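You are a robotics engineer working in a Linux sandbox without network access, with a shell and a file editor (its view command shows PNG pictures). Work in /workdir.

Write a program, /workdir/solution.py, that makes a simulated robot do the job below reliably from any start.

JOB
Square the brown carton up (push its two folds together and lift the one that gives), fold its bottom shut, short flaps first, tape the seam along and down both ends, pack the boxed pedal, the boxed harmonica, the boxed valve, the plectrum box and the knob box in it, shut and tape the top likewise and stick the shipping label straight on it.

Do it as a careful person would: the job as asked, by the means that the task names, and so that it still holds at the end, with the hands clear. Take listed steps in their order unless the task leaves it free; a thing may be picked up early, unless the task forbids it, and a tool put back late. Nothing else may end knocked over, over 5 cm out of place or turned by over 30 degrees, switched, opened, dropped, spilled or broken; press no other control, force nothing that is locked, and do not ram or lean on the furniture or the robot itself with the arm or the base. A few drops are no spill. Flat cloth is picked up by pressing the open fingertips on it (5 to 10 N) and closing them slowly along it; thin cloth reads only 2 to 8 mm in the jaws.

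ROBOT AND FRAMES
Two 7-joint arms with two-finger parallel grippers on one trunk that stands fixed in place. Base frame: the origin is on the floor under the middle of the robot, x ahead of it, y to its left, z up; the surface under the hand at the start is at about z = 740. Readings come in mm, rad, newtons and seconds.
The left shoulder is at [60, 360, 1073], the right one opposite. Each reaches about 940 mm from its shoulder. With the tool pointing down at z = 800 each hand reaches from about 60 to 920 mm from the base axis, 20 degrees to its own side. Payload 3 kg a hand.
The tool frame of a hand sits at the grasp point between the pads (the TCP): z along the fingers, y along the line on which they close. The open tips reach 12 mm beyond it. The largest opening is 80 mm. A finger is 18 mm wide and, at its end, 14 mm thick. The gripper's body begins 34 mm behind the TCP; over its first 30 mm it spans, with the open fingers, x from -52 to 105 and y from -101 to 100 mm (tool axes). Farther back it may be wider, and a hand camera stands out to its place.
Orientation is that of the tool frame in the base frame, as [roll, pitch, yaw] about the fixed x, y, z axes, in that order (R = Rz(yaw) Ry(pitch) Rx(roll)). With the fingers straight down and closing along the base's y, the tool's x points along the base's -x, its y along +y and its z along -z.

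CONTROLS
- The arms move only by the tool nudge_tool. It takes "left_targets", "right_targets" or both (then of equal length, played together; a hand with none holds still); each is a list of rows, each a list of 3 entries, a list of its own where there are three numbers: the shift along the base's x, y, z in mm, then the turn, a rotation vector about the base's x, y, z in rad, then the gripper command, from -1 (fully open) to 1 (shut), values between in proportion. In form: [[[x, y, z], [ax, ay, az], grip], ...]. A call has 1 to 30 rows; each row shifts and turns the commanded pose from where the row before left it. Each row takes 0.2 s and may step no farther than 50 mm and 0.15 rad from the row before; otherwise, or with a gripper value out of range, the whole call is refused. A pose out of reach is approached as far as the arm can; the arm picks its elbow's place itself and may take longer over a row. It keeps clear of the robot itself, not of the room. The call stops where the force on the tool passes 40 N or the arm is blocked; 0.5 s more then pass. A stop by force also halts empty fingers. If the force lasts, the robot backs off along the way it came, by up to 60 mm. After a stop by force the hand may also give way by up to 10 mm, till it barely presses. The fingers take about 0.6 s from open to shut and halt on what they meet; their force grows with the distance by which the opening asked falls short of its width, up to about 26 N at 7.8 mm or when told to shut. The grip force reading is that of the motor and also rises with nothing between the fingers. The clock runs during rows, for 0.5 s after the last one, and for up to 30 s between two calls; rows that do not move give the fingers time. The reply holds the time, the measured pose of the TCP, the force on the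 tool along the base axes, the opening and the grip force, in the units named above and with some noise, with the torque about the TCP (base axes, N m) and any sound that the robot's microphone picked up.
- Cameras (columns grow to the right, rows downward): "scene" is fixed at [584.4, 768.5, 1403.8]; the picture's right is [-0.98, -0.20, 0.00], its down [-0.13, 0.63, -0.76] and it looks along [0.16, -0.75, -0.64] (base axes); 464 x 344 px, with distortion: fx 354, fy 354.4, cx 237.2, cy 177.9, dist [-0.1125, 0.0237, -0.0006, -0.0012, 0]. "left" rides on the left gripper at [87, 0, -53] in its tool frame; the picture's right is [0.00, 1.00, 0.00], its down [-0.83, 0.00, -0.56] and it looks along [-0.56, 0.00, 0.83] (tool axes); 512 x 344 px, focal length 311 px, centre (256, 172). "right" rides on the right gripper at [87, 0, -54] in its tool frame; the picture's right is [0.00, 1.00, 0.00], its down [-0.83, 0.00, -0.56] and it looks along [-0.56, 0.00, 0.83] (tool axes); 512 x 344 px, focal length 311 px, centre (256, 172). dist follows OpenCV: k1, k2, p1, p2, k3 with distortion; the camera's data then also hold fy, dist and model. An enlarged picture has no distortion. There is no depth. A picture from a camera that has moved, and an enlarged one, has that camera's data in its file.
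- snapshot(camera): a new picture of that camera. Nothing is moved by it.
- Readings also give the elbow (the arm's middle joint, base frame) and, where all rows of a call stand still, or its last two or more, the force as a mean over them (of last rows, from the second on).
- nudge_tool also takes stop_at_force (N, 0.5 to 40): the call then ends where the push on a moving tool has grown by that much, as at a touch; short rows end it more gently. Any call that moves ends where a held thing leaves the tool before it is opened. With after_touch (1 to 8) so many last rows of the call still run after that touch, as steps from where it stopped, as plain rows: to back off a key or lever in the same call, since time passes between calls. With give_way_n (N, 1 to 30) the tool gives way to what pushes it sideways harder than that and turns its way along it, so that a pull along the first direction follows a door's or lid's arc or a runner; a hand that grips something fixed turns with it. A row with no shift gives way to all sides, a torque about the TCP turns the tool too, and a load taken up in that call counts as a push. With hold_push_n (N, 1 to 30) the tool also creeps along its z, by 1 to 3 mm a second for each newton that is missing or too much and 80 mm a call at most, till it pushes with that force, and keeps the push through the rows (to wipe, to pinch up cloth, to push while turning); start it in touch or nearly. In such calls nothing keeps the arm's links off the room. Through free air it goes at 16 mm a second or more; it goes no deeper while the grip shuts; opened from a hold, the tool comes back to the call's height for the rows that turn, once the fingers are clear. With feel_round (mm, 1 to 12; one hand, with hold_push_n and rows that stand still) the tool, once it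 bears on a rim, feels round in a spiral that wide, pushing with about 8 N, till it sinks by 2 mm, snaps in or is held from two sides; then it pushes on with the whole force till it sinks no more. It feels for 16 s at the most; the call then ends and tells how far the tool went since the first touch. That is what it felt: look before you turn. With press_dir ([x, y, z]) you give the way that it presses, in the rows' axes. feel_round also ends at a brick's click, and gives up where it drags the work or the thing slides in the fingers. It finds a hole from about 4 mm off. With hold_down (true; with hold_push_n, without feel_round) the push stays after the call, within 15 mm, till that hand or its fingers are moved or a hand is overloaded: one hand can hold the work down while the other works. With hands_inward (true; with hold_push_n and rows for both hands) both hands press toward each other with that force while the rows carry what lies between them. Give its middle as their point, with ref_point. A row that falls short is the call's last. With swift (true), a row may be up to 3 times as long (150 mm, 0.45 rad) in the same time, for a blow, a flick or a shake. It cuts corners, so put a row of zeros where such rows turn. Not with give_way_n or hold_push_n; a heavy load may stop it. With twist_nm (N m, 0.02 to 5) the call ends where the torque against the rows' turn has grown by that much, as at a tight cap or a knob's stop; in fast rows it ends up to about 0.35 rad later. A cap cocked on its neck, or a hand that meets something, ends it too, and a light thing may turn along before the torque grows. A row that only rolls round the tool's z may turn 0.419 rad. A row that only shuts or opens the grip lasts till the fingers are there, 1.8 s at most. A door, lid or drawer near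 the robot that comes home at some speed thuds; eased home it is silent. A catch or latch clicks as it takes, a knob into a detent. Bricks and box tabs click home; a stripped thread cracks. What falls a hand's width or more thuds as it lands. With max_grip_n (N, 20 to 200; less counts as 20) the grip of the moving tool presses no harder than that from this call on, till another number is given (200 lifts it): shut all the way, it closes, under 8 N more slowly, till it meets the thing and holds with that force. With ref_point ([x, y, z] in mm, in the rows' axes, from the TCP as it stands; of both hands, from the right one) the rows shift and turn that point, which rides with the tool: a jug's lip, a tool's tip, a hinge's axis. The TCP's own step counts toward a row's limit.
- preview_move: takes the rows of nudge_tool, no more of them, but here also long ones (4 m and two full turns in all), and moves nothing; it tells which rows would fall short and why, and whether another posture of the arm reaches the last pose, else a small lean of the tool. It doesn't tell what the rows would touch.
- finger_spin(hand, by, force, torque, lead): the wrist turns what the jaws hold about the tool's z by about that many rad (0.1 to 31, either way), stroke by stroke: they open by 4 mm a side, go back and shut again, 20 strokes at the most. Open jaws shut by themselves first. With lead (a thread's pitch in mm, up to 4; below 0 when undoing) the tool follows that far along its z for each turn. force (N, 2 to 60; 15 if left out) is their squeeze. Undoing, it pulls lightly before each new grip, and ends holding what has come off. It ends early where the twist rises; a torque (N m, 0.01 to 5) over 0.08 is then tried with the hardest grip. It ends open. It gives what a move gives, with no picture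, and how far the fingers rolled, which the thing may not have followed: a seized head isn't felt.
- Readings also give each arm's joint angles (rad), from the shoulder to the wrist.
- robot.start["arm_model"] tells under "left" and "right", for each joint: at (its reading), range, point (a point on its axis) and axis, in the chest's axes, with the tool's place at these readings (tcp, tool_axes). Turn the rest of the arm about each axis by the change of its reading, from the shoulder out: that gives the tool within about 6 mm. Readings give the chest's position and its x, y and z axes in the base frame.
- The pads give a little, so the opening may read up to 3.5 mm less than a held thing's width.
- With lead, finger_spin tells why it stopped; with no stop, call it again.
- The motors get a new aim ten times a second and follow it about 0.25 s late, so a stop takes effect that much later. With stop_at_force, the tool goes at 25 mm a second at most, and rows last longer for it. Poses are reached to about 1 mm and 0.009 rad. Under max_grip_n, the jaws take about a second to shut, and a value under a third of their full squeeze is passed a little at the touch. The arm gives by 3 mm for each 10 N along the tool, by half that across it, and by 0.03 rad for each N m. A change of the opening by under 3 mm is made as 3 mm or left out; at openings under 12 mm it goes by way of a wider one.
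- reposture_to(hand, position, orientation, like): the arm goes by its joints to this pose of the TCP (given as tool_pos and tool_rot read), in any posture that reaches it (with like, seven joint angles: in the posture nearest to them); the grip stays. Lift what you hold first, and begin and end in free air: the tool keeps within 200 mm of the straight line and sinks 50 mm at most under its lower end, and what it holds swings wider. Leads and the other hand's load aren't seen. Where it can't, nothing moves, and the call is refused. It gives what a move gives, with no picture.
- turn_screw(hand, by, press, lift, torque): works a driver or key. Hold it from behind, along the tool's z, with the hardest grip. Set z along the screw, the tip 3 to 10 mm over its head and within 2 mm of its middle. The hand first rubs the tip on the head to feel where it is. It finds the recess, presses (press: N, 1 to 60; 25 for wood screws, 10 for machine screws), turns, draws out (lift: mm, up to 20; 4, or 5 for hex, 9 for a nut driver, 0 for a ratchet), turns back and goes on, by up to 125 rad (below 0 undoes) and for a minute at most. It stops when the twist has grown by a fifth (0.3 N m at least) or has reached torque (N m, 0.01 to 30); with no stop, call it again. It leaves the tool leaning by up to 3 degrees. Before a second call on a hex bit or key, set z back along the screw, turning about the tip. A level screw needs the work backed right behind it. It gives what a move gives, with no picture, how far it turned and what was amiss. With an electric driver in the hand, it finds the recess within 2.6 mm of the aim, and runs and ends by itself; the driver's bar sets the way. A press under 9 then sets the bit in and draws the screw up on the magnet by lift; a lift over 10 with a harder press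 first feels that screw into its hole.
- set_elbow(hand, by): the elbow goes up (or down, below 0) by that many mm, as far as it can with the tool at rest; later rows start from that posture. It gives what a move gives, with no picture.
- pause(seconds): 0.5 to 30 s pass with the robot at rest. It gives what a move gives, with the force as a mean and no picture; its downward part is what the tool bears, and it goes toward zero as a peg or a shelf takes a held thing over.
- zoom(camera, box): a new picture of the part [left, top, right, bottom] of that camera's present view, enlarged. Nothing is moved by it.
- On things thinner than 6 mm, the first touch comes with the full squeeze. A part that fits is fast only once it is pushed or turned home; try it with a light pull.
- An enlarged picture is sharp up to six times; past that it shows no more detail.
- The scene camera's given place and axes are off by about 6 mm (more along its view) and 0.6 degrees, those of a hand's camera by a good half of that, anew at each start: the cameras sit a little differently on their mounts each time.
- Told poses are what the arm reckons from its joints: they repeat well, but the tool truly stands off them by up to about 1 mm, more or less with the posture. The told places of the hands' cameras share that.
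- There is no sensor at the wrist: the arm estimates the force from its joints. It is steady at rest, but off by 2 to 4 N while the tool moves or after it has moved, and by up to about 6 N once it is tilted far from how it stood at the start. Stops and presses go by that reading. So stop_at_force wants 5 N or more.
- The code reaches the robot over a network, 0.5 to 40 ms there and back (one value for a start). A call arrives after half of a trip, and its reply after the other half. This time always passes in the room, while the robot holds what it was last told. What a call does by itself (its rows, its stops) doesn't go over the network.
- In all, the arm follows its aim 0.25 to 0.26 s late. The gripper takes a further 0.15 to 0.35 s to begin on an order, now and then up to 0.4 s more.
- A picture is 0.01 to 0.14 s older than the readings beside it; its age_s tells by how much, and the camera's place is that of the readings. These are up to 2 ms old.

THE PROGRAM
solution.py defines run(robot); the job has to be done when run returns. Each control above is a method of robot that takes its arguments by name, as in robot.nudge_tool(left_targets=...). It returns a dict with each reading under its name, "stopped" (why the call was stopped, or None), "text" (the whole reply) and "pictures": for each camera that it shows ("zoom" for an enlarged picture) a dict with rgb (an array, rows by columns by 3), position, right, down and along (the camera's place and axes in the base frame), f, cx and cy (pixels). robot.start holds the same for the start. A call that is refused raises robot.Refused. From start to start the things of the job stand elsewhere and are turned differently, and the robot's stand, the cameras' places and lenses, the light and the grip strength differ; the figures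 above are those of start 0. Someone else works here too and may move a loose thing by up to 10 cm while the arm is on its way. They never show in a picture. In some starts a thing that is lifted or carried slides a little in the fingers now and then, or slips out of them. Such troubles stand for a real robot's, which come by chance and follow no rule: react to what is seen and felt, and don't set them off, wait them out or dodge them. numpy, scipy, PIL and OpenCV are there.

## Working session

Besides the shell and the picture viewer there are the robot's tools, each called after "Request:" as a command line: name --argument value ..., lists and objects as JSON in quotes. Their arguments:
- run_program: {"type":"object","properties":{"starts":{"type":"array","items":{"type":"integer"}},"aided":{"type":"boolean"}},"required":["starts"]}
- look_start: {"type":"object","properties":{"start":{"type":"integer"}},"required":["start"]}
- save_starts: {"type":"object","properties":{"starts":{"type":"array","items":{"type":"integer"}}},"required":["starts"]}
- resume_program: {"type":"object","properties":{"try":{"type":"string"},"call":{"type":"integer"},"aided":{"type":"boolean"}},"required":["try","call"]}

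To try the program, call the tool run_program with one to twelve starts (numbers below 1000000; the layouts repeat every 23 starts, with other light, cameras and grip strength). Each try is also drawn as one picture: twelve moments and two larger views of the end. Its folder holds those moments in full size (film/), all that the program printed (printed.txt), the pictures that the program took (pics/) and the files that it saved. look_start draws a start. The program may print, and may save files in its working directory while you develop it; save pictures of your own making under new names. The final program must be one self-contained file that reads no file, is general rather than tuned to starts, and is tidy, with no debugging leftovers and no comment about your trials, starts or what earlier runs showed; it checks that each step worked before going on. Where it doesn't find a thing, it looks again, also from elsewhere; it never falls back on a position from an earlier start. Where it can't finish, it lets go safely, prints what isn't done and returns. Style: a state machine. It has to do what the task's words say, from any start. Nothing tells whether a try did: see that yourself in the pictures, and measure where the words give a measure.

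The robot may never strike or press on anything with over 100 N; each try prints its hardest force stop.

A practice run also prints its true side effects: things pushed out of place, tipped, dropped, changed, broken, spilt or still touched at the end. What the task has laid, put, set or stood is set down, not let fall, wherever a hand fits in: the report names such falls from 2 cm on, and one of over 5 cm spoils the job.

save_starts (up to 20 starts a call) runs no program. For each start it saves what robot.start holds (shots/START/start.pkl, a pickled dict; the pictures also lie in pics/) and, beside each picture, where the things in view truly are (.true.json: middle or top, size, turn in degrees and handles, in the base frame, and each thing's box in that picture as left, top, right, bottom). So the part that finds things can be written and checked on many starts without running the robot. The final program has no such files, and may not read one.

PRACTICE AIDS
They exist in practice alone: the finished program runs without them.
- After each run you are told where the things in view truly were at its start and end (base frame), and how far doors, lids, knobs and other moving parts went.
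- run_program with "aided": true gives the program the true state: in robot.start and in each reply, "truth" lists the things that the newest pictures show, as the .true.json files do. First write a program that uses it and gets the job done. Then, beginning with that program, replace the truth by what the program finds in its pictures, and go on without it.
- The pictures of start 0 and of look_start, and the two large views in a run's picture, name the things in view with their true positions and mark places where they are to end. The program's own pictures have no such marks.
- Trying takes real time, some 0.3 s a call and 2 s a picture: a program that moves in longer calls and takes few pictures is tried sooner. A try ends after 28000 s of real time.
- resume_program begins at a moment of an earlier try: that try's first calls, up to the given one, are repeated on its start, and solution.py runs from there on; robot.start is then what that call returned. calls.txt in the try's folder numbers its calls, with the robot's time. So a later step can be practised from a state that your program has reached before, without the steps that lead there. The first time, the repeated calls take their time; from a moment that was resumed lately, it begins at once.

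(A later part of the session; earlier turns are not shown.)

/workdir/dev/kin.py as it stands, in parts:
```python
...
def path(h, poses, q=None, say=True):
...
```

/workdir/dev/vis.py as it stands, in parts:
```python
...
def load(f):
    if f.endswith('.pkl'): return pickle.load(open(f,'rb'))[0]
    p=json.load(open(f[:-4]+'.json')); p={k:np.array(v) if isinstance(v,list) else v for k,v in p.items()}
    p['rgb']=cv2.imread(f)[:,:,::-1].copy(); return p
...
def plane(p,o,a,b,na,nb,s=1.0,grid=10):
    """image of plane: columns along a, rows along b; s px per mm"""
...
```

```bash
cd /workdir && for f in e6 e7 e10 e13 e14 e15 e16 e17 e18 e19; do echo "#### $f"; cat dev/$f.py; done; cat dev/fake.py dev/kin.py dev/vis.py
```

```text
#### e6
def run(robot):
    b = Bot(robot)
    c = b.truth['brown carton']; o = V(c['centre'][0], c['centre'][1], 740)
    Q = rot(Z, c['yaw'] + 90); A, B = Q @ Y, Q @ X
    P = lambda a, bb, z: o + a * A + bb * B + z * Z
    RL = rot(B, -8) @ frame(-Z, x=A)
    RR = rot(A, -15) @ frame(-Z, x=-A)
    b.go(left=(P(127, 0, 120), RL, 40), right=(P(-277, -20, 120), RR, 0))
    b.go(left=(P(127, 0, 15),), right=(P(-277, -20, 17),), step=25)
    b.go(left=(P(117 - 12, 0, 15),), right=(P(-269 + 14, -20, 17),), step=2.5, say=True)
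    def arc(t, pre=0): return P(-269 + pre + 150 * (1 - cosd(t)), -20, 17 + 150 * (sind(t) - .035))
    b.go(right=(arc(10, 14),), step=2)
    ts = (15, 20, 25, 30, 40, 50, 60); pre = (10, 6, 3, 1, 0, 0, 0)
    b.go(right=[(arc(t, k),) for t, k in zip(ts, pre)], left=[(P(118 - k, 0, 15),) for k in pre], step=8, say=True)
    report(b, 's60')
    b.go(right=[(arc(t, k),) for t, k in ((50, 0), (40, 0), (30, -3), (20, -10))], step=10)
    b.go(left=(P(135, 0, 150),))
    report(b, 'rel')
    RP = rot(A, -60) @ frame(-Z, x=-B)
    b.go(left=[(P(60, -200, 150), frame(-Z, x=-B), 0), (P(-40, -170, 80), RP), (P(-40, -150, 30),), (P(-40, -118, 24),)], say=True)
    b.by('left', -20 * Z, step=3, stop_at_force=6, say=True)
    b.by('left', -5 * Z, step=3, say=True)
    for ts in (range(30, 91, 10), (100, 110, 120)):
        b.go(right=[(arc(t),) for t in ts], step=10, say=True); report(b, 'o%d' % ts[-1])
    b.go(right=[(arc(t),) for t in (110, 100, 90, 80, 70)], step=10); b.by('right', -30 * A + 60 * Z)
    report(b, 'rel120'); robot.pause(seconds=10); report(b, 'later')
#### e7
def run(robot):
    b = Bot(robot)
    o = V(738, 47, 740)
    Q = rot(Z, 3); A, B = Q @ Y, Q @ X
    P = lambda a, bb, z: o + a * A + bb * B + z * Z
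    def arc(t, pre=0): return P(-269 + pre + 150 * (1 - cosd(t)), -10, 17 + 150 * (sind(t) - .035))
    def cycle(top, wait, name):
        b.go(right=[(arc(50, -20) + 40 * Z,), (arc(50, -10),)])
        b.go(right=[(arc(t),) for t in range(60, top + 1, 10)], step=20, say=True)
        if wait: robot.pause(seconds=wait)
        b.go(right=[(arc(t),) for t in range(top - 10, 59, -10)], step=20); b.by('right', -30 * A + 60 * Z)
        report(b, name)
    cycle(120, 0, 'again')
    cycle(120, 20, 'dwell')
    RR = rot(B, 50) @ frame(-Z, x=-A)
    def arc2(t, r=140, d=7):
        return P(-110, -10, 3.5) + r * (-cosd(t) * A + sind(t) * Z) + (d + 8) * (-sind(t) * A - cosd(t) * Z)
    for top in (140, 160):
        b.go(right=[(arc2(45) - 30 * A + 60 * Z, frame(-Z, x=-A)), (arc2(45),)])
        b.go(right=[(arc2(t), rot(B, max(0, (t - 80)) * .5) @ frame(-Z, x=-A)) for t in range(60, top + 1, 10)], step=20, say=True)
        report(b, 'top%d' % top)
        b.go(right=[(arc2(t), rot(B, max(0, (t - 80)) * .5) @ frame(-Z, x=-A)) for t in range(top - 10, 59, -10)], step=20); b.by('right', -30 * A + 60 * Z)
        report(b, 'rel%d' % top)
#### e10
def hands(c, T, half, gap, u0, phi=12, op=60):
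    out = {}
    for h, s in (('left', 1), ('right', -1)):
        u = V(sind(u0), 0, -cosd(u0)); d = -s * Y * cosd(phi) + u * sind(phi)
        out[h] = (c + T @ (s * Y * (half + 12 * cosd(phi) + 9 * sind(phi) + gap)), T @ frame(d, x=-u), op)
    return out
def run(robot):
    b = Bot(robot); I = np.eye(3)
    o = V(743.5, 70, 740); Q = rot(Z, 7); g = -4.5; H = 113.5
    c = o + 100 * Z
    b.go(**hands(c + 130 * Z, Q, H, 20, 10, op=55)); b.go(**hands(c, Q, H, 12, 10, op=55), step=25)
    b.go(**hands(c, Q, H, g, 10, op=55), step=4, tail=2)
    b.go(**hands(c + 10 * Z, Q, H, g, 10, op=55), step=5)
    c = V(715, -15, 840)
    b.go(**hands(c + 10 * Z, I, H, g, 10, op=55), step=15); b.go(**hands(c, I, H, g, 10, op=55), step=5)
    b.go(**hands(c, I, H, 12, 10, op=55), step=10); report(b, 'moved')
    c = c + 5 * Z
    b.go(**hands(c, I, H, 12, 45), say=True)
    b.go(**hands(c, I, H, g, 45), step=4, tail=2, say=True)
    c1 = V(725, -15, 740 + 125.5); c2 = V(725, -15, 920)
    b.go(**hands(c2, I, H, g, 45), step=10, say=True); report(b, 'mid')
    for k in range(1, 4):
        b.go(**hands(c2, rot(Y, 30 * k), H, g, 45), step=20, turn=.07, say=True); report(b, 't%d' % k)
    b.go(**hands(c1, rot(Y, 90), H, g, 45), step=8, say=True)
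    b.go(**hands(c1, rot(Y, 90), H, 25, 45), step=6, say=True); report(b, 'down')
    b.go(**hands(c1 + 200 * Z, rot(Y, 90), H, 60, 45)); b.go(left=(V(520, 330, 1050), DOWN), right=(V(520, -330, 1050), DOWN)); report(b, 'free')
    parts(b)
#### e13
def run(robot):
    b = Bot(robot); psi = 35
    c0 = V(699.5, -14.5, 0); c1 = V(678, -15, 0)
    T = V(-cosd(psi), sind(psi), 0); M = V(sind(psi), cosd(psi), 0)
    def pinch(k, dz=0): return c0 + (c1 - c0) * k + rot(Z, (90 - psi) * k) @ V(0, 111.75, 968 + dz), rot(Z, (90 - psi) * k) @ DOWN
    b.go(left=[pinch(0, 70) + (40,), pinch(0)], step=30); b.grip('left', 0, tail=3)
    b.go(left=[pinch(0, 8)] + [pinch(k, 12) for k in np.linspace(0, 1, 10)] + [pinch(1, 0)], step=10, say=True)
    b.grip('left', 30, tail=3); b.by('left', 70 * Z); ang(b, 'yawed'); parts(b)
    def side(s, t, r, d, half, z):
        """point at radius r on a flap bent inward by t, d outside of it"""
        return c1 + s * (half - r * sind(t) + d * cosd(t)) + (z + r * cosd(t) + d * sind(t)) * Z
    def splay(t, up=0): return {h: lean(h, side(s * M, t, 62, -2, 76.7, 917) - 9 * s * M + (12 + up) * Z, frame(-Z - s * M * .12, x=s * M), 0) for h, s in SG}
    b.go(left=(V(700, 150, 1060), frame(-Z, x=M), 0), right=(V(620, -180, 1060), frame(-Z, x=-M), 0))
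    b.go(**splay(4, 50)); b.go(**splay(4))
    b.go(**both([splay(t) for t in range(-10, -81, -10)]), step=8, say=True); ang(b, 'splay')
    b.go(**splay(-60, 80), step=20); ang(b, 'released')
    def short(t, r=55, up=0): return {h: lean(h, side(s * T, t, r, 2, 111.75, 913) + (12 + up) * Z + s * T * (9 if t < 90 else -9 if t > 90 else 0), frame(-Z - s * T * .1, x=s * T), 0) for h, s in SG}
    b.go(**short(-10, up=50)); b.go(**short(-10))
    b.go(**both([short(t, 55 - max(0, t - 40) * .4) for t in range(0, 101, 10)]), step=6, say=True); ang(b, 'short100')
    for t in (115, 130):
        b.go(**short(t, 31), step=4, say=True); ang(b, 'short%d' % t)
    b.go(**short(130, 31, 110), step=15); ang(b, 'released')
#### e14
def run(robot):
    b = Bot(robot); psi = 35
    c1 = V(678, -14, 0)
    T = V(-cosd(psi), sind(psi), 0); M = V(sind(psi), cosd(psi), 0)
    def side(s, t, r, d, half, z):
        return c1 + s * (half - r * sind(t) + d * cosd(t)) + (z + r * cosd(t) + d * sind(t)) * Z
    def short(t, r=55, up=0): return {h: lean(h, side(s * T, t, r, 2, 111.75, 913) + (12 + up) * Z + s * T * (9 if t < 90 else -9 if t > 90 else 0), frame(-Z - s * T * .1, x=s * T), 0) for h, s in SG}
    b.go(**short(100, 31, 30), step=15)
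    for t, w in ((130, 0), (130, 20), (145, 0), (145, 20), (145, 30)):
        b.go(**both([short(100, 31), short(115, 31), short(t, 31)]), step=6, say=True)
        if w: robot.pause(seconds=w)
        ang(b, None)
        b.go(**short(130, 31, 70), step=15); ang(b, 'rel%d_%d' % (t, w))
    robot.pause(seconds=20); ang(b, None)
#### e15
def run(robot):
    b = Bot(robot); psi = 35
    c1 = V(677.5, -14, 0)
    T = V(-cosd(psi), sind(psi), 0); M = V(sind(psi), cosd(psi), 0)
    def side(s, t, r, d, half, z):
        return c1 + s * (half - r * sind(t) + d * cosd(t)) + (z + r * cosd(t) + d * sind(t)) * Z
    def long(t, r, up=0, out=0):
        k = 15 * np.clip(t / 60, 0, 1); o = {}
        for h, s in SG:
            R = frame(-Z * cosd(k) - s * M * sind(k), x=s * M)
            o[h] = (side(s * M, t, r, 2, 76.7, 917) + R @ V(9, 0, -12) + up * Z + out * s * M + s * T * 22 * k / 15, R, 0)
        return o
    b.go(left=(b.at('left') + 60 * Z + 30 * T,), right=(b.at('right') + 60 * Z - 40 * M,))
    b.go(**long(-37, 55, 70, 22)); b.go(**long(-37, 55, 0, 22), step=20)
    b.go(**both([long(t, 55 - max(0, t - 20) * .23) for t in range(-30, 81, 10)]), step=8, say=True); zoom_on(b, 'l80', c1 + 917 * Z)
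    b.go(**long(88, 40), step=4, say=True); robot.pause(seconds=6); zoom_on(b, 'l88', c1 + 917 * Z)
    b.go(**long(88, 40, 80, 20), step=15); zoom_on(b, 'rel', c1 + 917 * Z)
    RG = rot(Y, -17) @ DOWN
    RH = frame(-Z * cosd(12) - T * sind(12), x=T)
    b.go(right=[((600, -250, 1020), DOWN)], left=[(c1 + 60 * T + 1030 * Z, RH, 60)])
    b.go(left=(c1 + 60 * T + 985 * Z,)); b.go(left=(c1 + 60 * T + 934 * Z,), step=5, say=True); zoom_on(b, 'p1', c1 + 917 * Z)
    b.go(left=(c1 + 60 * T + 925 * Z,), step=3, say=True); zoom_on(b, 'p2', c1 + 917 * Z)
    b.go(right=[((700, -307, 860), RG, 50), ((728, -307, 770),)], step=30); b.grip('right', 0, tail=4)
    b.by('right', 90 * Z, step=15); b.by('right', 210 * Z)
    G = rot(Y, 17.4); roller = V(-174.5, -32.3, 55.7)
    def gun(t, z, th):
        R = rot(Z, -psi) @ rot(Y, th - 90) @ frame(Y, x=Z) @ G.T
        return c1 + t * T + z * Z - R @ roller, R
    R0 = frame(Y, x=Z) @ G.T
    b.go(right=[(V(770, -290, 920) - R0 @ roller, R0), gun(-150, 960, 90)], say=True); zoom_on(b, 'g', c1 + 917 * Z, 90)
#### e16
def run(robot):
    b = Bot(robot); psi = 32; b.strict = False
    c1 = V(679.5, -12, 0)
    T = V(-cosd(psi), sind(psi), 0); M = V(sind(psi), cosd(psi), 0)
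    G = rot(Y, 17.4); roller = V(-175.5, -33.3, 55.7)
    def gun(t, z, th):
        R = rot(Z, -psi) @ rot(Y, th - 90) @ frame(Y, x=Z) @ G.T
        return c1 + t * T + z * Z - R @ roller, R
    def where():
        p = b.pos('right') + b.R('right') @ roller - c1; print('   roller t %.1f m %.1f z %.1f' % (p @ T, p @ M, p[2]))
    b.show(HANDS)
    b.go(left=(None,), tail=5, hold_push_n=24, hold_down=True, say=True)
    b.go(right=[gun(-150, 940, 100), gun(-140, 864, 100)], step=20); b.show(HANDS)
    b.go(right=gun(-121, 864, 100), step=3, say=True)
    b.go(right=gun(-121, 917, 100), step=5, say=True)
    b.go(right=[gun(-113.5 - 9 * cosd(a), 918.5 + 12 * sind(a), 100) for a in (0, 30, 60, 90)] + [gun(-103, 930, 95), gun(-100, 927, 95)], step=4, say=True); where(); zoom_on(b, 'w2', c1 + 900 * Z - 100 * T, 50)
    b.go(right=gun(-70, 927, 95), step=5, say=True); where(); zoom_on(b, 'w3', c1 + 900 * Z - 60 * T, 50)
    b.go(right=gun(-50, 927, 95), step=5, say=True); where()
    b.by('left', 30 * Z, step=10); b.by('left', 60 * Z + 100 * T + 100 * M);  zoom_on(b, 'w4', c1 + 900 * Z - 30 * T, 50)
    b.go(left=(V(560, 330, 1050), DOWN))
    b.go(right=gun(20, 927, 90), step=5, say=True); where(); zoom_on(b, 'w5', c1 + 900 * Z, 50)
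    b.go(right=gun(105, 927, 80), step=5, say=True); where(); zoom_on(b, 'w6', c1 + 900 * Z + 30 * T, 50)
#### e17
def run(robot):
    b = Bot(robot); b.strict = False; k = Tape(b, (679.5, -12), 32); T, M, gun = k.T, k.M, k.gun
    b.cmd['right'] = (b.pos('right') - 3.6 * Z, b.R('right'))
    RL = frame(-Z * cosd(15) - M * sind(15), x=M)
    b.go(right=gun(60, 928, 60), step=8); k.where()
    b.go(left=[(k.P(-70, 130, 1000), RL, 0), (k.P(-70, 55, 950),), (k.P(-70, 52, 933),)], say=True)
    b.go(left=(None,), tail=5, hold_push_n=22, hold_down=True, say=True)
    b.go(right=gun(105, 928, 35), step=8); k.where()
    b.go(right=[gun(113.5 + 9 * sind(a), 918.5 + 9.5 * cosd(a), 35) for a in (0, 30, 60, 90)], step=4); k.where(); zoom_on(b, 'n0', k.P(100, 0, 890), 50)
    b.go(right=gun(120, 890, 30), step=5); k.where(); zoom_on(b, 'n1', k.P(100, 0, 890), 50)
    b.go(right=gun(120, 850, 30), step=5); k.where(); zoom_on(b, 'n2', k.P(100, 0, 890), 50)
    b.go(right=gun(124, 850, 50), step=5, turn=.05); k.where(); zoom_on(b, 'n3', k.P(100, 0, 890), 50)
    b.go(right=gun(128, 850, 65), step=5, turn=.05); k.where(); zoom_on(b, 'n4', k.P(100, 0, 890), 50)
    b.go(right=gun(170, 850, 65), step=5); k.where(); zoom_on(b, 'n5', k.P(100, 0, 890), 50)
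#### e18
def run(robot):
    b = Bot(robot); b.strict = False; k = Tape(b, (679.5, -12), 32); T, M, gun = k.T, k.M, k.gun
    b.go(left=[(V(700, 250, 1000), frame(-Z, x=M))]); b.go(left=cam_pose(k.P(150, 230, 900), k.P(130, 0, 895), -Z), say=True)
    P = k.P(135, 0, 900)
    def see(n): k.where(); zoom_on(b, n, P, 110, 'left')
    see('c0')
    b.go(right=gun(175, 915, 80), step=5); see('c1')
    b.go(right=gun(175, 895, 85), step=5); see('c2')
    b.go(right=gun(170, 878, 88), step=5); see('c3')
    b.go(right=gun(172, 876, 96), step=5); see('c4')
    b.go(right=gun(215, 920, 90), step=5); see('c5')
#### e19
def run(robot):
    b = Bot(robot); b.strict = False; k = Tape(b, (679.5, -12), 32); T, M, gun = k.T, k.M, k.gun
    b.go(left=(None,), tail=5, hold_push_n=26, hold_down=True)
    for n, d in enumerate((3, 5, 7, 10)):
        b.go(right=[gun(-150, 940, 110), gun(-140, 864, 115), gun(-128, 864, 115)], step=20); k.where()
        b.go(right=gun(-125.5 + d, 864, 115), step=3, tail=3); k.where()
        b.go(right=gun(-125.5 + d, 894, 115), step=5); k.where()
        b.go(right=[gun(-140, 900, 110), gun(-135, 955, 100)], step=10); zoom_on(b, 'w%d' % n, k.P(-115, 0, 915), 35)
"""dry run: python3 dev/fake.py state.pkl  -> runs solution.py on a kinematic stand-in"""
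import sys, pickle, os, runpy, numpy as np
sys.path.insert(0, '/workdir/dev'); import kin
from scipy.spatial.transform import Rotation as Rot
class Fake:
    class Refused(Exception): pass
    def __init__(s, st):
        s.start = st; s.q = {h: np.array(st[h + '_joint angles']) for h in ('left', 'right')}; s.n = 0; s.t = 0
        s.cmd = {h: kin.fk(h, s.q[h])[:2] for h in s.q}; s.open = {h: st[h + '_opening'] for h in s.q}; s.truth = st.get('truth') or []
    def rep(s, stopped=None):
        s.n += 1; r = dict(time_s=s.t, stopped=stopped, text='', truth=s.truth)
        for h in s.q:
            p, R = s.cmd[h]
            r.update({h + '_tool_pos': p.tolist(), h + '_tool_rot': Rot.from_matrix(R).as_euler('xyz').tolist(), h + '_force': [0, 0, 0], h + '_wrist_torque': [0, 0, 0], h + '_opening': s.open[h], h + '_finger_force': 0, h + '_joint angles': s.q[h].round(2).tolist()})
        return r
    def nudge_tool(s, left_targets=None, right_targets=None, **kw):
        worst = {}
        def flag(k, bad, msg):
            if bad > 1 and bad > worst.get(k, (0,))[0]: worst[k] = (bad, 'call %d %s' % (s.n + 1, msg))
        for i in range(len(left_targets or right_targets)):
            for h, rows in (('left', left_targets), ('right', right_targets)):
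                if not rows: continue
                d, rv, g = rows[i]
                p, R = s.cmd[h]; s.cmd[h] = (p + d, Rot.from_rotvec(rv).as_matrix() @ R); s.open[h] = 40 * (1 - g)
                s.q[h], e, a = kin.ik(h, *s.cmd[h], s.q[h]); pt = kin.fk(h, s.q[h])[3]; sw = np.linalg.norm(pt[4] - pt[0])
                lo, hi = np.array(kin._M[h]['range']).T; m = np.minimum(s.q[h] - lo, hi - s.q[h]).min()
                flag(h, max(e, a, (sw - 700) / 5, (0.08 - m) * 20), '%s at %s: err %.0f mm %.0f deg SW %.0f q %s' % (h, s.cmd[h][0].round(), e, a, sw, s.q[h].round(1)))
            c = {h: kin.cloud(h, s.q[h], s.open[h]) for h in s.q}; g = kin.gap(c['left'], c['right'])
            flag('gap', 20 - g, 'hands gap %.0f at %s %s' % (g, s.cmd['left'][0].round(), s.cmd['right'][0].round()))
        for w in worst.values():
            s.warn = getattr(s, 'warn', 0) + 1
            if s.warn < 9: print('!!', w[1])
        s.t += .5 + .2 * len(left_targets or right_targets)
        return s.rep('as was asked' if 'stop_at_force' in kw else None)
    def reposture_to(s, hand, position, orientation, like=None):
        s.cmd[hand] = (np.array(position), Rot.from_euler('xyz', orientation).as_matrix())
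        s.q[hand], e, a = kin.ik(hand, *s.cmd[hand], like, it=100)
        if e > 1: print('!! reposture', hand, e, a)
        return s.rep()
    def pause(s, seconds): s.t += seconds; return s.rep()
    def snapshot(s, camera, key=None):
        r = s.rep(); r['pictures'] = {key or camera: pickle.load(open('/workdir/shots/0/start.pkl', 'rb'))['pictures'][camera]}; return r
    def zoom(s, camera, box): return s.snapshot(camera, 'zoom')
if __name__ == '__main__':
    st = pickle.load(open(sys.argv[1], 'rb')); os.makedirs('/tmp/dry', exist_ok=True); os.chdir('/tmp/dry')
    import builtins; real = builtins.print
    if len(sys.argv) < 3: builtins.print = lambda *a, **k: real(*a, **k) if a and a[0] == '!!' else None
    f = Fake(st); runpy.run_path('/workdir/solution.py')['run'](f); real('dry run ok', f.n, 'calls', round(f.t), 's')
import pickle, numpy as np
from scipy.spatial.transform import Rotation as Rot
_M = pickle.load(open('/workdir/shots/0/start.pkl', 'rb'))['arm_model']
CH = np.array([0, 0, 1073.])
def _rod(a, t):
    K = np.array([[0, -a[2], a[1]], [a[2], 0, -a[0]], [-a[1], a[0], 0]]); return np.eye(3) + np.sin(t) * K + (1 - np.cos(t)) * K @ K
def fk(h, q):
    m = _M[h]; R = np.eye(3); t = np.zeros(3); ax = []; pt = []
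    for i in range(7):
        a = np.array(m['axis'][i]); a /= np.linalg.norm(a); p = np.array(m['point'][i])
        ax.append(R @ a); pt.append(R @ p + t + CH)
        r = _rod(a, q[i] - m['at'][i]); t = R @ (p - r @ p) + t; R = R @ r
    return R @ m['tcp'] + t + CH, R @ np.array(m['tool_axes']).T, np.array(ax), np.array(pt)
def q0(h): return np.array(_M[h]['at'])
def ik(h, p, R, q=None, it=40):
    q = q0(h) if q is None else np.array(q, float); lo, hi = np.array(_M[h]['range']).T
    for _ in range(it):
        p1, R1, ax, pt = fk(h, q)
        e = np.r_[(p - p1) / 300, Rot.from_matrix(R @ R1.T).as_rotvec()]
        if np.linalg.norm(e) < 1e-3: break
        J = np.vstack([np.cross(ax, p1 - pt).T / 300, ax.T]); w = np.ones(7)
        for _ in range(3):
            Jw = J * w; dq = w * (Jw.T @ np.linalg.solve(Jw @ Jw.T + 1e-3 * np.eye(6), e))
            bad = ((q + dq < lo) & (q <= lo + 1e-6)) | ((q + dq > hi) & (q >= hi - 1e-6))
            if not bad.any(): break
            w[bad] = 0
        q = np.clip(q + dq * min(1, .3 / (np.abs(dq).max() + 1e-9)), lo, hi); q[3] = max(q[3], .5)
    p1, R1, ax, pt = fk(h, q)
    return q, np.linalg.norm(p - p1), np.degrees(np.linalg.norm(Rot.from_matrix(R @ R1.T).as_rotvec()))
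def path(h, poses, q=None, say=True):
    q = q0(h) if q is None else q; ok = True
    for n, (p, R) in enumerate(poses):
        p0, R0 = fk(h, q)[:2]; rv = Rot.from_matrix(R @ R0.T).as_rotvec(); k = int(max(1, np.linalg.norm(p - p0) / 60, np.linalg.norm(rv) / .2)); worst = 0
        for i in range(1, k + 1):
            q, e, a = ik(h, p0 + (p - p0) * i / k, Rot.from_rotvec(rv * i / k).as_matrix() @ R0, q); worst = max(worst, e, a)
        pt = fk(h, q)[3]; ok &= worst < 1.5
        if say: print(h[0], n, np.round(p), 'err %.0f/%.0f worst %.0f' % (e, a, worst), 'SW %.0f' % np.linalg.norm(pt[4] - pt[0]), 'q', ' '.join('%.1f' % v for v in q), 'W', pt[4].round())
    return q, ok
def _grid(x, y, z, d=20):
    return np.array(np.meshgrid(*[np.linspace(a, b, max(2, int((b - a) / d) + 1)) for a, b in (x, y, z)])).reshape(3, -1).T
_BODY = np.vstack([_grid((-20, 20), (-101, 101), (-75, -34)), _grid((-30, 30), (-95, 95), (-100, -70)), _grid((-52, -29), (-17, 17), (-86, -48)), _grid((30, 105), (-20, 20), (-86, -52))])
def cloud(h, q, opening=80):
    """points with radii of hand, wrist, forearm"""
    p, R, ax, pt = fk(h, q); o = opening / 2
    fing = np.vstack([_grid((-9, 9), (s * o, s * (o + 14))[::s], (-34, 12), 12) for s in (1, -1)])
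    P = [np.vstack([_BODY, fing]) @ R.T + p]; r = [np.zeros(len(P[0]))]
    z = R[:, 2]; F = p - 207 * z; W = pt[4]
    for a, b, rad, n in ((p - 140 * z, p - 240 * z, 46, 5), (F, W, 50, 3), (W - ax[5] * 50, W + ax[5] * 50, 52, 3), (W, pt[3], 60, 10)):
        P.append(np.linspace(a, b, n)); r.append(np.full(n, rad))
    return np.vstack(P), np.concatenate(r)
def gap(a, b):
    return (np.linalg.norm(a[0][:, None] - b[0][None], axis=2) - a[1][:, None] - b[1][None]).min()
import pickle, json, numpy as np, cv2
def load(f):
    if f.endswith('.pkl'): return pickle.load(open(f,'rb'))[0]
    p=json.load(open(f[:-4]+'.json')); p={k:np.array(v) if isinstance(v,list) else v for k,v in p.items()}
    p['rgb']=cv2.imread(f)[:,:,::-1].copy(); return p
def proj(p,P):
    d=np.asarray(P,float)-p['position']; z=d@p['along']; x=d@p['right']/z; y=d@p['down']/z
    if p.get('dist') is not None:
        k1,k2,p1,p2,k3=p['dist']; r=x*x+y*y; f=1+k1*r+k2*r*r+k3*r**3
        x,y=x*f+2*p1*x*y+p2*(r+2*x*x), y*f+p1*(r+2*y*y)+2*p2*x*y
    return np.stack([p['cx']+p['f']*x,p['cy']+p.get('fy',p['f'])*y],-1)
def ray(p,u,v):
    d=p['along']+(u-p['cx'])/p['f']*p['right']+(v-p['cy'])/p['f']*p['down']; return d/np.linalg.norm(d)
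def onz(p,u,v,z):
    d=ray(p,u,v); return p['position']+d*(z-p['position'][2])/d[2]
def plane(p,o,a,b,na,nb,s=1.0,grid=10):
    """image of plane: columns along a, rows along b; s px per mm"""
    i,j=np.meshgrid(np.arange(int(na*s))/s,np.arange(int(nb*s))/s)
    P=np.asarray(o,float)+i[...,None]*np.asarray(a,float)+j[...,None]*np.asarray(b,float)
    uv=(proj(p,P)-0.5).astype(np.float32)
    im=cv2.remap(p['rgb'],uv[...,0],uv[...,1],cv2.INTER_CUBIC)[:,:,::-1].copy()
    if grid:
        for x in np.arange(0,na,grid):
            for y in np.arange(0,nb,grid): cv2.circle(im,(int(x*s),int(y*s)),1,(255,255,0),-1)
        ia,ib=np.argmax(np.abs(a)),np.argmax(np.abs(b))
        for x in np.arange(0,na,grid*2): cv2.putText(im,'%d'%(o[ia]+x*a[ia]),(int(x*s),10),0,0.33,(255,255,255),1)
        for y in np.arange(grid*2,nb,grid*2): cv2.putText(im,'%d'%(o[ib]+y*b[ib]),(0,int(y*s)),0,0.33,(255,255,255),1)
    return im
```

View /workdir/start0/pics/000_scene.png

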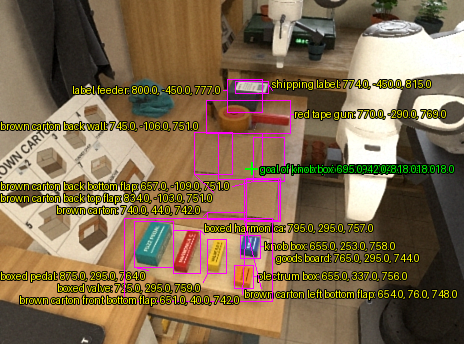

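```bash
cd /workdir && cat > tmp/edge.py <<'E'
import sys,pickle,numpy as np,cv2
sys.path.insert(0,'dev'); import vis
ims=[]
for s in range(23):
    st=pickle.load(open(f'shots/{s}/start.pkl','rb'))
    p=st['pictures']['scene']
    im=vis.plane(p,np.array([1000,500,740.]),np.array([0,-1.,0]),np.array([-1.,0,0]),1100,600,0.34,0)
    for x in (556,):
        cv2.line(im,(0,int((1000-x)*.34)),(20,int((1000-x)*.34)),(0,255,255),1); cv2.line(im,(350,int((1000-x)*.34)),(400,int((1000-x)*.34)),(0,255,255),1)
    cv2.putText(im,str(s),(3,14),0,.5,(0,255,0),1)
    ims.append(im)
ims.append(np.zeros_like(ims[0]))
cv2.imwrite('tmp/edge.png',np.vstack([np.hstack(ims[i:i+4]) for i in range(0,24,4)]))
E
python3 tmp/edge.py
```

```text
(no output)
```

View /workdir/tmp/edge.png

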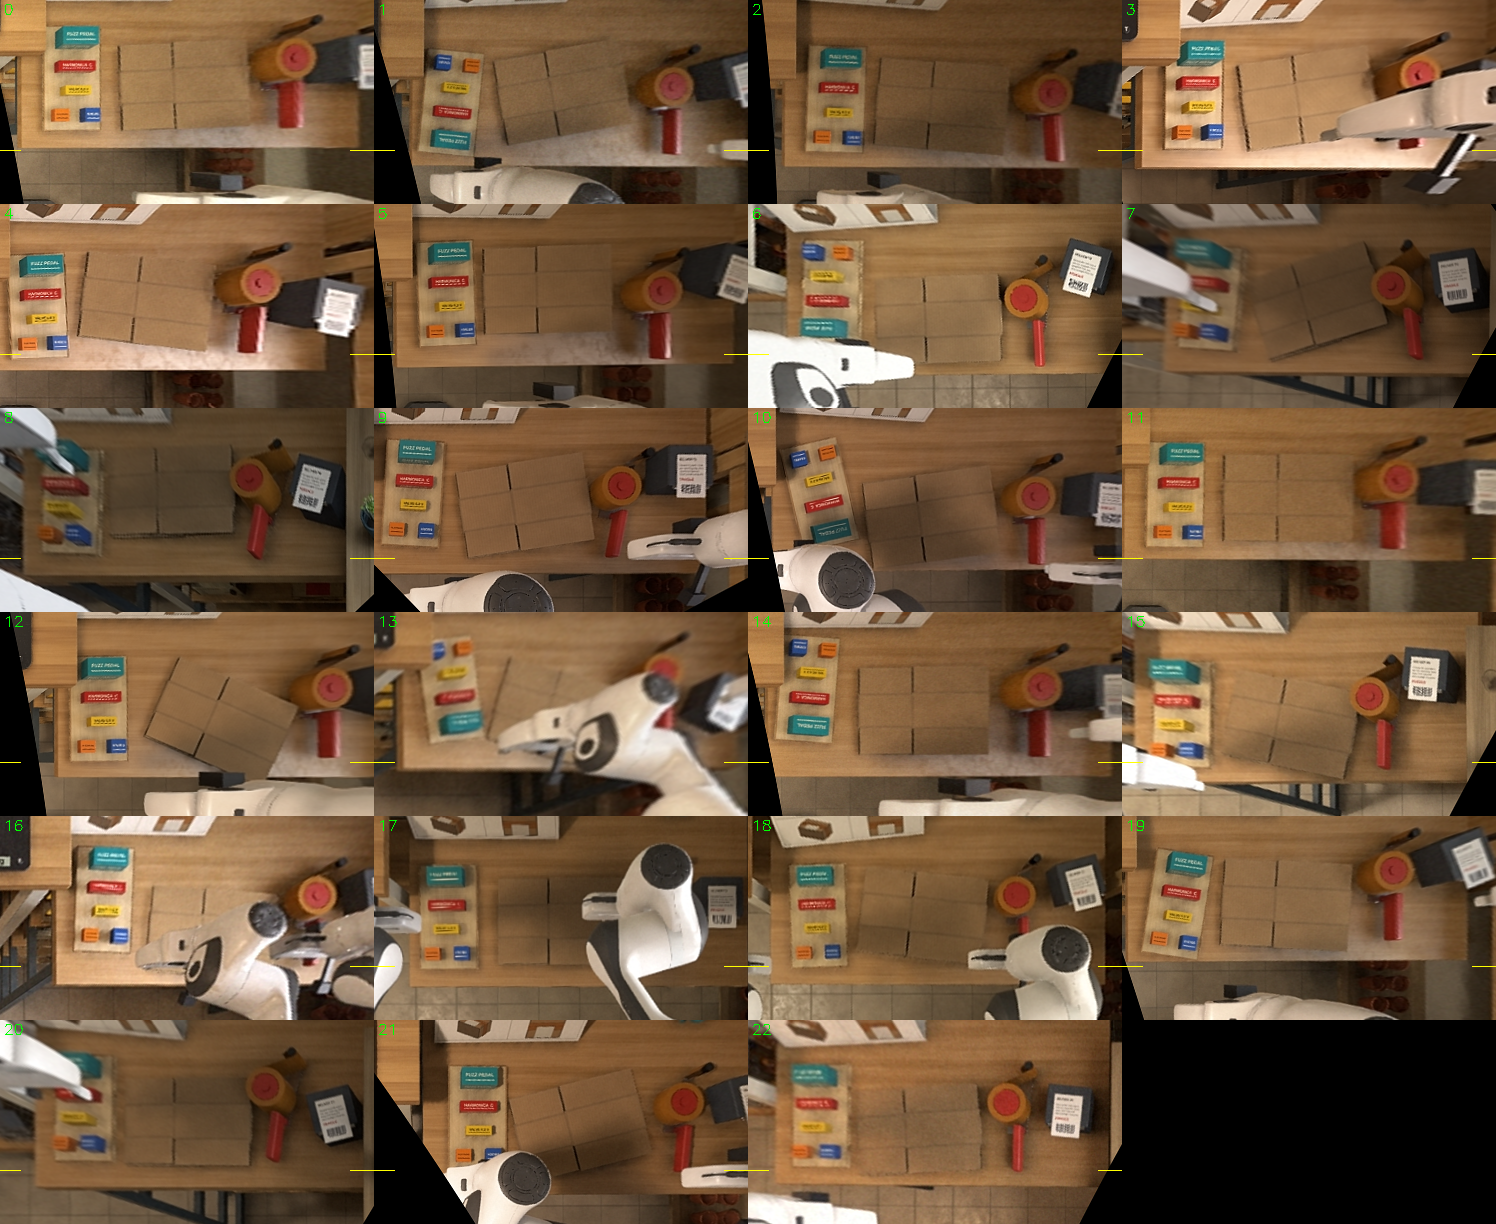

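```bash
cd /workdir
cat runs/038_start0/printed.txt | cut -c1-220; cat runs/039_start0/printed.txt | cut -c1-220; python3 - <<'E'
import pickle
st=pickle.load(open('/workdir/shots/0/start.pkl','rb'))
import json
for t in json.load(open('/workdir/shots/0/pics/000_scene.true.json'))[:40] if False else []: print(t)
import glob; print(glob.glob('/workdir/shots/0/*'), glob.glob('/workdir/shots/0/pics/*'))
st=pickle.load(open('/workdir/runs/031_start0/end.pkl','rb'))
for t in st['truth']: print({k:v for k,v in t.items() if k!='box'})
E
```

```text
t351 l p[629.  19. 933.] e0 F[-2.  2. 18.] o59.0 r p[ 825. -119. 1142.] e0 F[-2. -2. -8.] o21.8 
t352 l p[629.  19. 933.] e0 F[-4.  4. 23.] o59.0 
t354 l p[629.  19. 933.] e0 F[-5.  4. 24.] o59.2 r p[ 853. -121. 1041.] e1 F[-1.  0. -9.] o21.8 
t356 r p[ 838. -112. 1041.] e2 F[ 1. -3. -8.] o22.0 
t359 r p[ 838. -112. 1093.] e2 F[-0. -2. -9.] o22.0 
t363 r p[ 806.  -93. 1111.] e4 F[-1. -2.  0.] o21.8 
   roller t -99.8 m -0.4 z 930.7
> w2 t363 ([640, -78, 866], -32.0, 90) bb=90 fb=90 lb=90 rb=90 gun [-40.7  16.   13.1] FL [-3.  3. 22.] FR [-1. -2.  0.] []
t365 r p[ 780.  -76. 1111.] e3 F[ 1. -2.  0.] o21.8 
   roller t -69.5 m -0.1 z 930.5
> w3 t365 ([640, -78, 866], -32.0, 90) bb=90 fb=90 lb=90 rb=90 gun [-40.6  16.7  12.4] FL [-2.  3. 22.] FR [ 1. -2.  0.] []
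t366 r p[ 764.  -66. 1111.] e4 F[ 2. -2.  0.] o21.8 
   roller t -50.3 m -0.5 z 930.8
t367 l p[628.  19. 951.] e12 F[ 1.  1. -2.] o60.0 
t368 l p[ 597.  157. 1010.] e12 F[-0.  0. -0.] o60.0 
> w4 t368 ([640, -78, 866], -32.0, 90) bb=90 fb=90 lb=90 rb=90 gun [-41.3  16.8  13.1] FL [-0.  0. -0.] FR [-1. -2.  2.] []
t370 l p[ 560.  331. 1038.] e12 F[ 0. -2. -0.] o60.0 
t374 r p[ 692.  -20. 1115.] e4 F[ 2. -3.  3.] o21.8 
   roller t 19.0 m 0.5 z 930.6
> w5 t374 None bb=90 fb=90 lb=90 rb=90 gun [-40.6  16.8  12.6] FL [ 0. -1. -0.] FR [ 2. -3.  3.] []
t380 r p[ 592.   41. 1117.] e4 F[-1. -2.  6.] o21.8 
   roller t 102.8 m -0.1 z 930.3
> w6 t380 ([634, -75, 871], -32.0, 90) bb=90 fb=90 lb=90 rb=90 gun [-40.3  17.1  12. ] FL [ 2. -2. -2.] FR [-1. -2.  6.] []
   roller t 57.9 m 0.4 z 929.7  Ft 0.2 Fz -2.2 o22.0 [-0.059, 0.134, 0.756, 2.044, 2.723, 0.319, -0.288]
t382 l p[ 790.   79. 1001.] e111 F[ 1. -1.  1.] o0.0 
t384 l p[785.  72. 971.] e0 F[ 2. -1.  2.] o0.0 
   roller t 101.4 m 1.6 z 928.2  Ft 0.5 Fz -4.2 o22.0 [2.351, 1.515, -1.58, 2.279, 2.857, 0.703, 0.759]
t392 r p[ 475.  117. 1062.] e17 F[-2. -0. -3.] o22.0 
   roller t 110.3 m 1.4 z 928.7  Ft 1.0 Fz -3.0 o22.0 [2.368, 1.499, -1.578, 2.274, 2.855, 0.674, 0.747]
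> n0 t392 ([640, -78, 866], -32.0, 90) bb=90 bt=1 fb=90 lb=90 gun [-39.8  18.1  12.3] FL [-0. -1. -2.] FR [-2. -0. -3.] []
t392 r p[ 475.  117. 1062.] e56 F[-2. -0. -3.] o22.0 
   roller t 110.3 m 1.4 z 928.7  Ft 1.0 Fz -3.0 o22.0 [2.368, 1.499, -1.578, 2.274, 2.855, 0.674, 0.747]
> n1 t392 ([640, -78, 866], -32.0, 90) bb=90 bt=1 fb=90 lb=90 gun [-39.8  18.1  12.3] FL [-0. -1. -2.] FR [-2. -0. -3.] []
t393 r p[ 475.  117. 1062.] e94 F[-2. -0. -3.] o22.0 
   roller t 110.3 m 1.4 z 928.7  Ft 1.0 Fz -3.1 o22.0 [2.368, 1.499, -1.578, 2.274, 2.855, 0.674, 0.747]
> n2 t393 ([640, -78, 866], -32.0, 90) bb=90 bt=1 fb=90 lb=90 gun [-39.8  18.1  12.3] FL [-0. -1. -2.] FR [-2. -0. -3.] []
t396 r p[ 514.   92. 1104.] e94 F[-2. -2. -8.] o21.8 
   roller t 119.0 m 1.3 z 933.2  Ft 0.4 Fz -8.3 o21.8 [2.276, 1.206, -1.656, 2.269, 2.625, 0.801, 0.955]
> n3 t396 ([640, -78, 866], -32.0, 90) bb=90 bt=1 fb=90 lb=90 gun [-39.9  16.9  12.6] FL [-0. -0. -2.] FR [-2. -2. -8.] []
t399 r p[ 550.   70. 1122.] e94 F[-4. -0. -8.] o21.8 
   roller t 123.1 m 1.6 z 937.7  Ft 3.0 Fz -8.4 o21.8 [2.175, 1.035, -1.679, 2.232, 2.475, 0.899, 1.126]
> n4 t399 ([640, -78, 866], -32.0, 90) bb=90 bt=1 fb=90 lb=90 gun [-40.6  16.8  12.4] FL [ 0. -0.  0.] FR [-4. -0. -8.] []
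t402 r p[ 513.   92. 1122.] e93 F[ 0. -1. -8.] o21.8 
   roller t 166.1 m 0.9 z 937.0  Ft -0.6 Fz -7.8 o21.8 [2.286, 1.059, -1.691, 2.26, 2.492, 0.827, 1.157]
> n5 t402 ([640, -78, 866], -32.0, 90) bb=90 bt=1 fb=90 lb=90 gun [-39.9  17.6  12.7] FL [0. 0. 0.] FR [ 0. -1. -8.] []
['/workdir/shots/0/start.pkl', '/workdir/shots/0/pics'] ['/workdir/shots/0/pics/000_scene.png', '/workdir/shots/0/pics/000_left.json', '/workdir/shots/0/pics/000_left.png', '/workdir/shots/0/pics/000_scene.json', '/workdir/shots/0/pics/000_scene.true.json', '/workdir/shots/0/pics/000_right.true.json', '/workdir/shots/0/pics/000_right.png', '/workdir/shots/0/pics/000_left.true.json', '/workdir/shots/0/pics/000_right.json']
{'name': 'brown carton', 'centre': [623.0, -14.0, 866.0], 'size': [220.0, 101.0, 4.0], 'yaw': -91.0, 'tilt': 90, 'foot_top_z': [816.0, 917.0]}
{'name': 'boxed pedal', 'centre': [875.0, 295.0, 764.0], 'size': [100.0, 50.0, 36.0], 'yaw': -90.0, 'tilt': 0, 'foot_top_z': [746.0, 782.0]}
{'name': 'brown carton inside', 'top': [699.0, -15.0, 911.0], 'size': [208.0, 138.0], 'yaw': -91.0}
{'name': 'boxed harmonica', 'centre': [795.0, 295.0, 757.0], 'size': [105.0, 30.0, 22.0], 'yaw': -90.0, 'tilt': 0, 'foot_top_z': [746.0, 768.0]}
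{'name': 'boxed valve', 'centre': [725.0, 295.0, 759.0], 'size': [72.0, 26.0, 26.0], 'yaw': -90.0, 'tilt': 0, 'foot_top_z': [746.0, 772.0]}
{'name': 'plectrum box', 'centre': [655.0, 337.0, 756.0], 'size': [42.0, 36.0, 20.0], 'yaw': -90.0, 'tilt': 0, 'foot_top_z': [746.0, 766.0]}
{'name': 'knob box', 'centre': [655.0, 253.0, 758.0], 'size': [42.0, 40.0, 24.0], 'yaw': -90.0, 'tilt': 0, 'foot_top_z': [746.0, 770.0]}
{'name': 'shipping label', 'centre': [774.0, -450.0, 815.0], 'size': [76.0, 114.0, 0.0], 'yaw': -90.0, 'tilt': 0, 'foot_top_z': [814.0, 816.0]}
{'name': 'brown carton right bottom flap', 'centre': [698.0, -126.0, 951.0], 'handles': [[674.0, -126.0, 981.0]], 'moves': 'turns', 'axis': [-1.0, 0.01, 0.0], 'pivot': [698.0, -126.0, 913.0], 'now': -0.0, 'shut_open': [90.0, 0.0]}
{'name': 'brown carton left bottom flap', 'centre': [701.0, 97.0, 951.0], 'handles': [[725.0, 97.0, 981.0]], 'moves': 'turns', 'axis': [1.0, -0.01, 0.0], 'pivot': [701.0, 97.0, 913.0], 'now': -0.0, 'shut_open': [90.0, 0.0]}
{'name': 'brown carton right wall', 'centre': [698.0, -126.0, 866.0], 'moves': 'turns', 'axis': [0.0, 0.0, 1.0], 'pivot': [623.0, -124.0, 866.0], 'now': 90.4, 'shut_open': [90.0, 0.0]}
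{'name': 'brown carton front bottom flap', 'centre': [623.0, -14.0, 955.0], 'handles': [[623.0, 21.0, 985.0]], 'moves': 'turns', 'axis': [0.01, 1.0, 0.0], 'pivot': [623.0, -14.0, 917.0], 'now': 0.0, 'shut_open': [90.0, 0.0]}
{'name': 'brown carton left wall', 'centre': [701.0, 97.0, 866.0], 'moves': 'turns', 'axis': [0.0, 0.0, 1.0], 'pivot': [776.0, 95.0, 866.0], 'now': 90.4, 'shut_open': [90.0, 0.0]}
{'name': 'cress seedling', 'centre': [550.0, -670.0, 913.0], 'size': [70.0, 67.0, 106.0], 'yaw': 80.0, 'tilt': 0, 'foot_top_z': [860.0, 966.0]}
{'name': 'brown carton right top flap', 'centre': [698.0, -126.0, 782.0], 'handles': [[698.0, -126.0, 752.0]], 'moves': 'turns', 'axis': [1.0, -0.01, 0.0], 'pivot': [698.0, -126.0, 820.0], 'now': -0.0, 'shut_open': [90.0, 0.0]}
{'name': 'goods board', 'centre': [765.0, 295.0, 744.0], 'size': [170.0, 310.0, 9.0], 'yaw': -90.0, 'tilt': 0, 'foot_top_z': [740.0, 749.0]}
```

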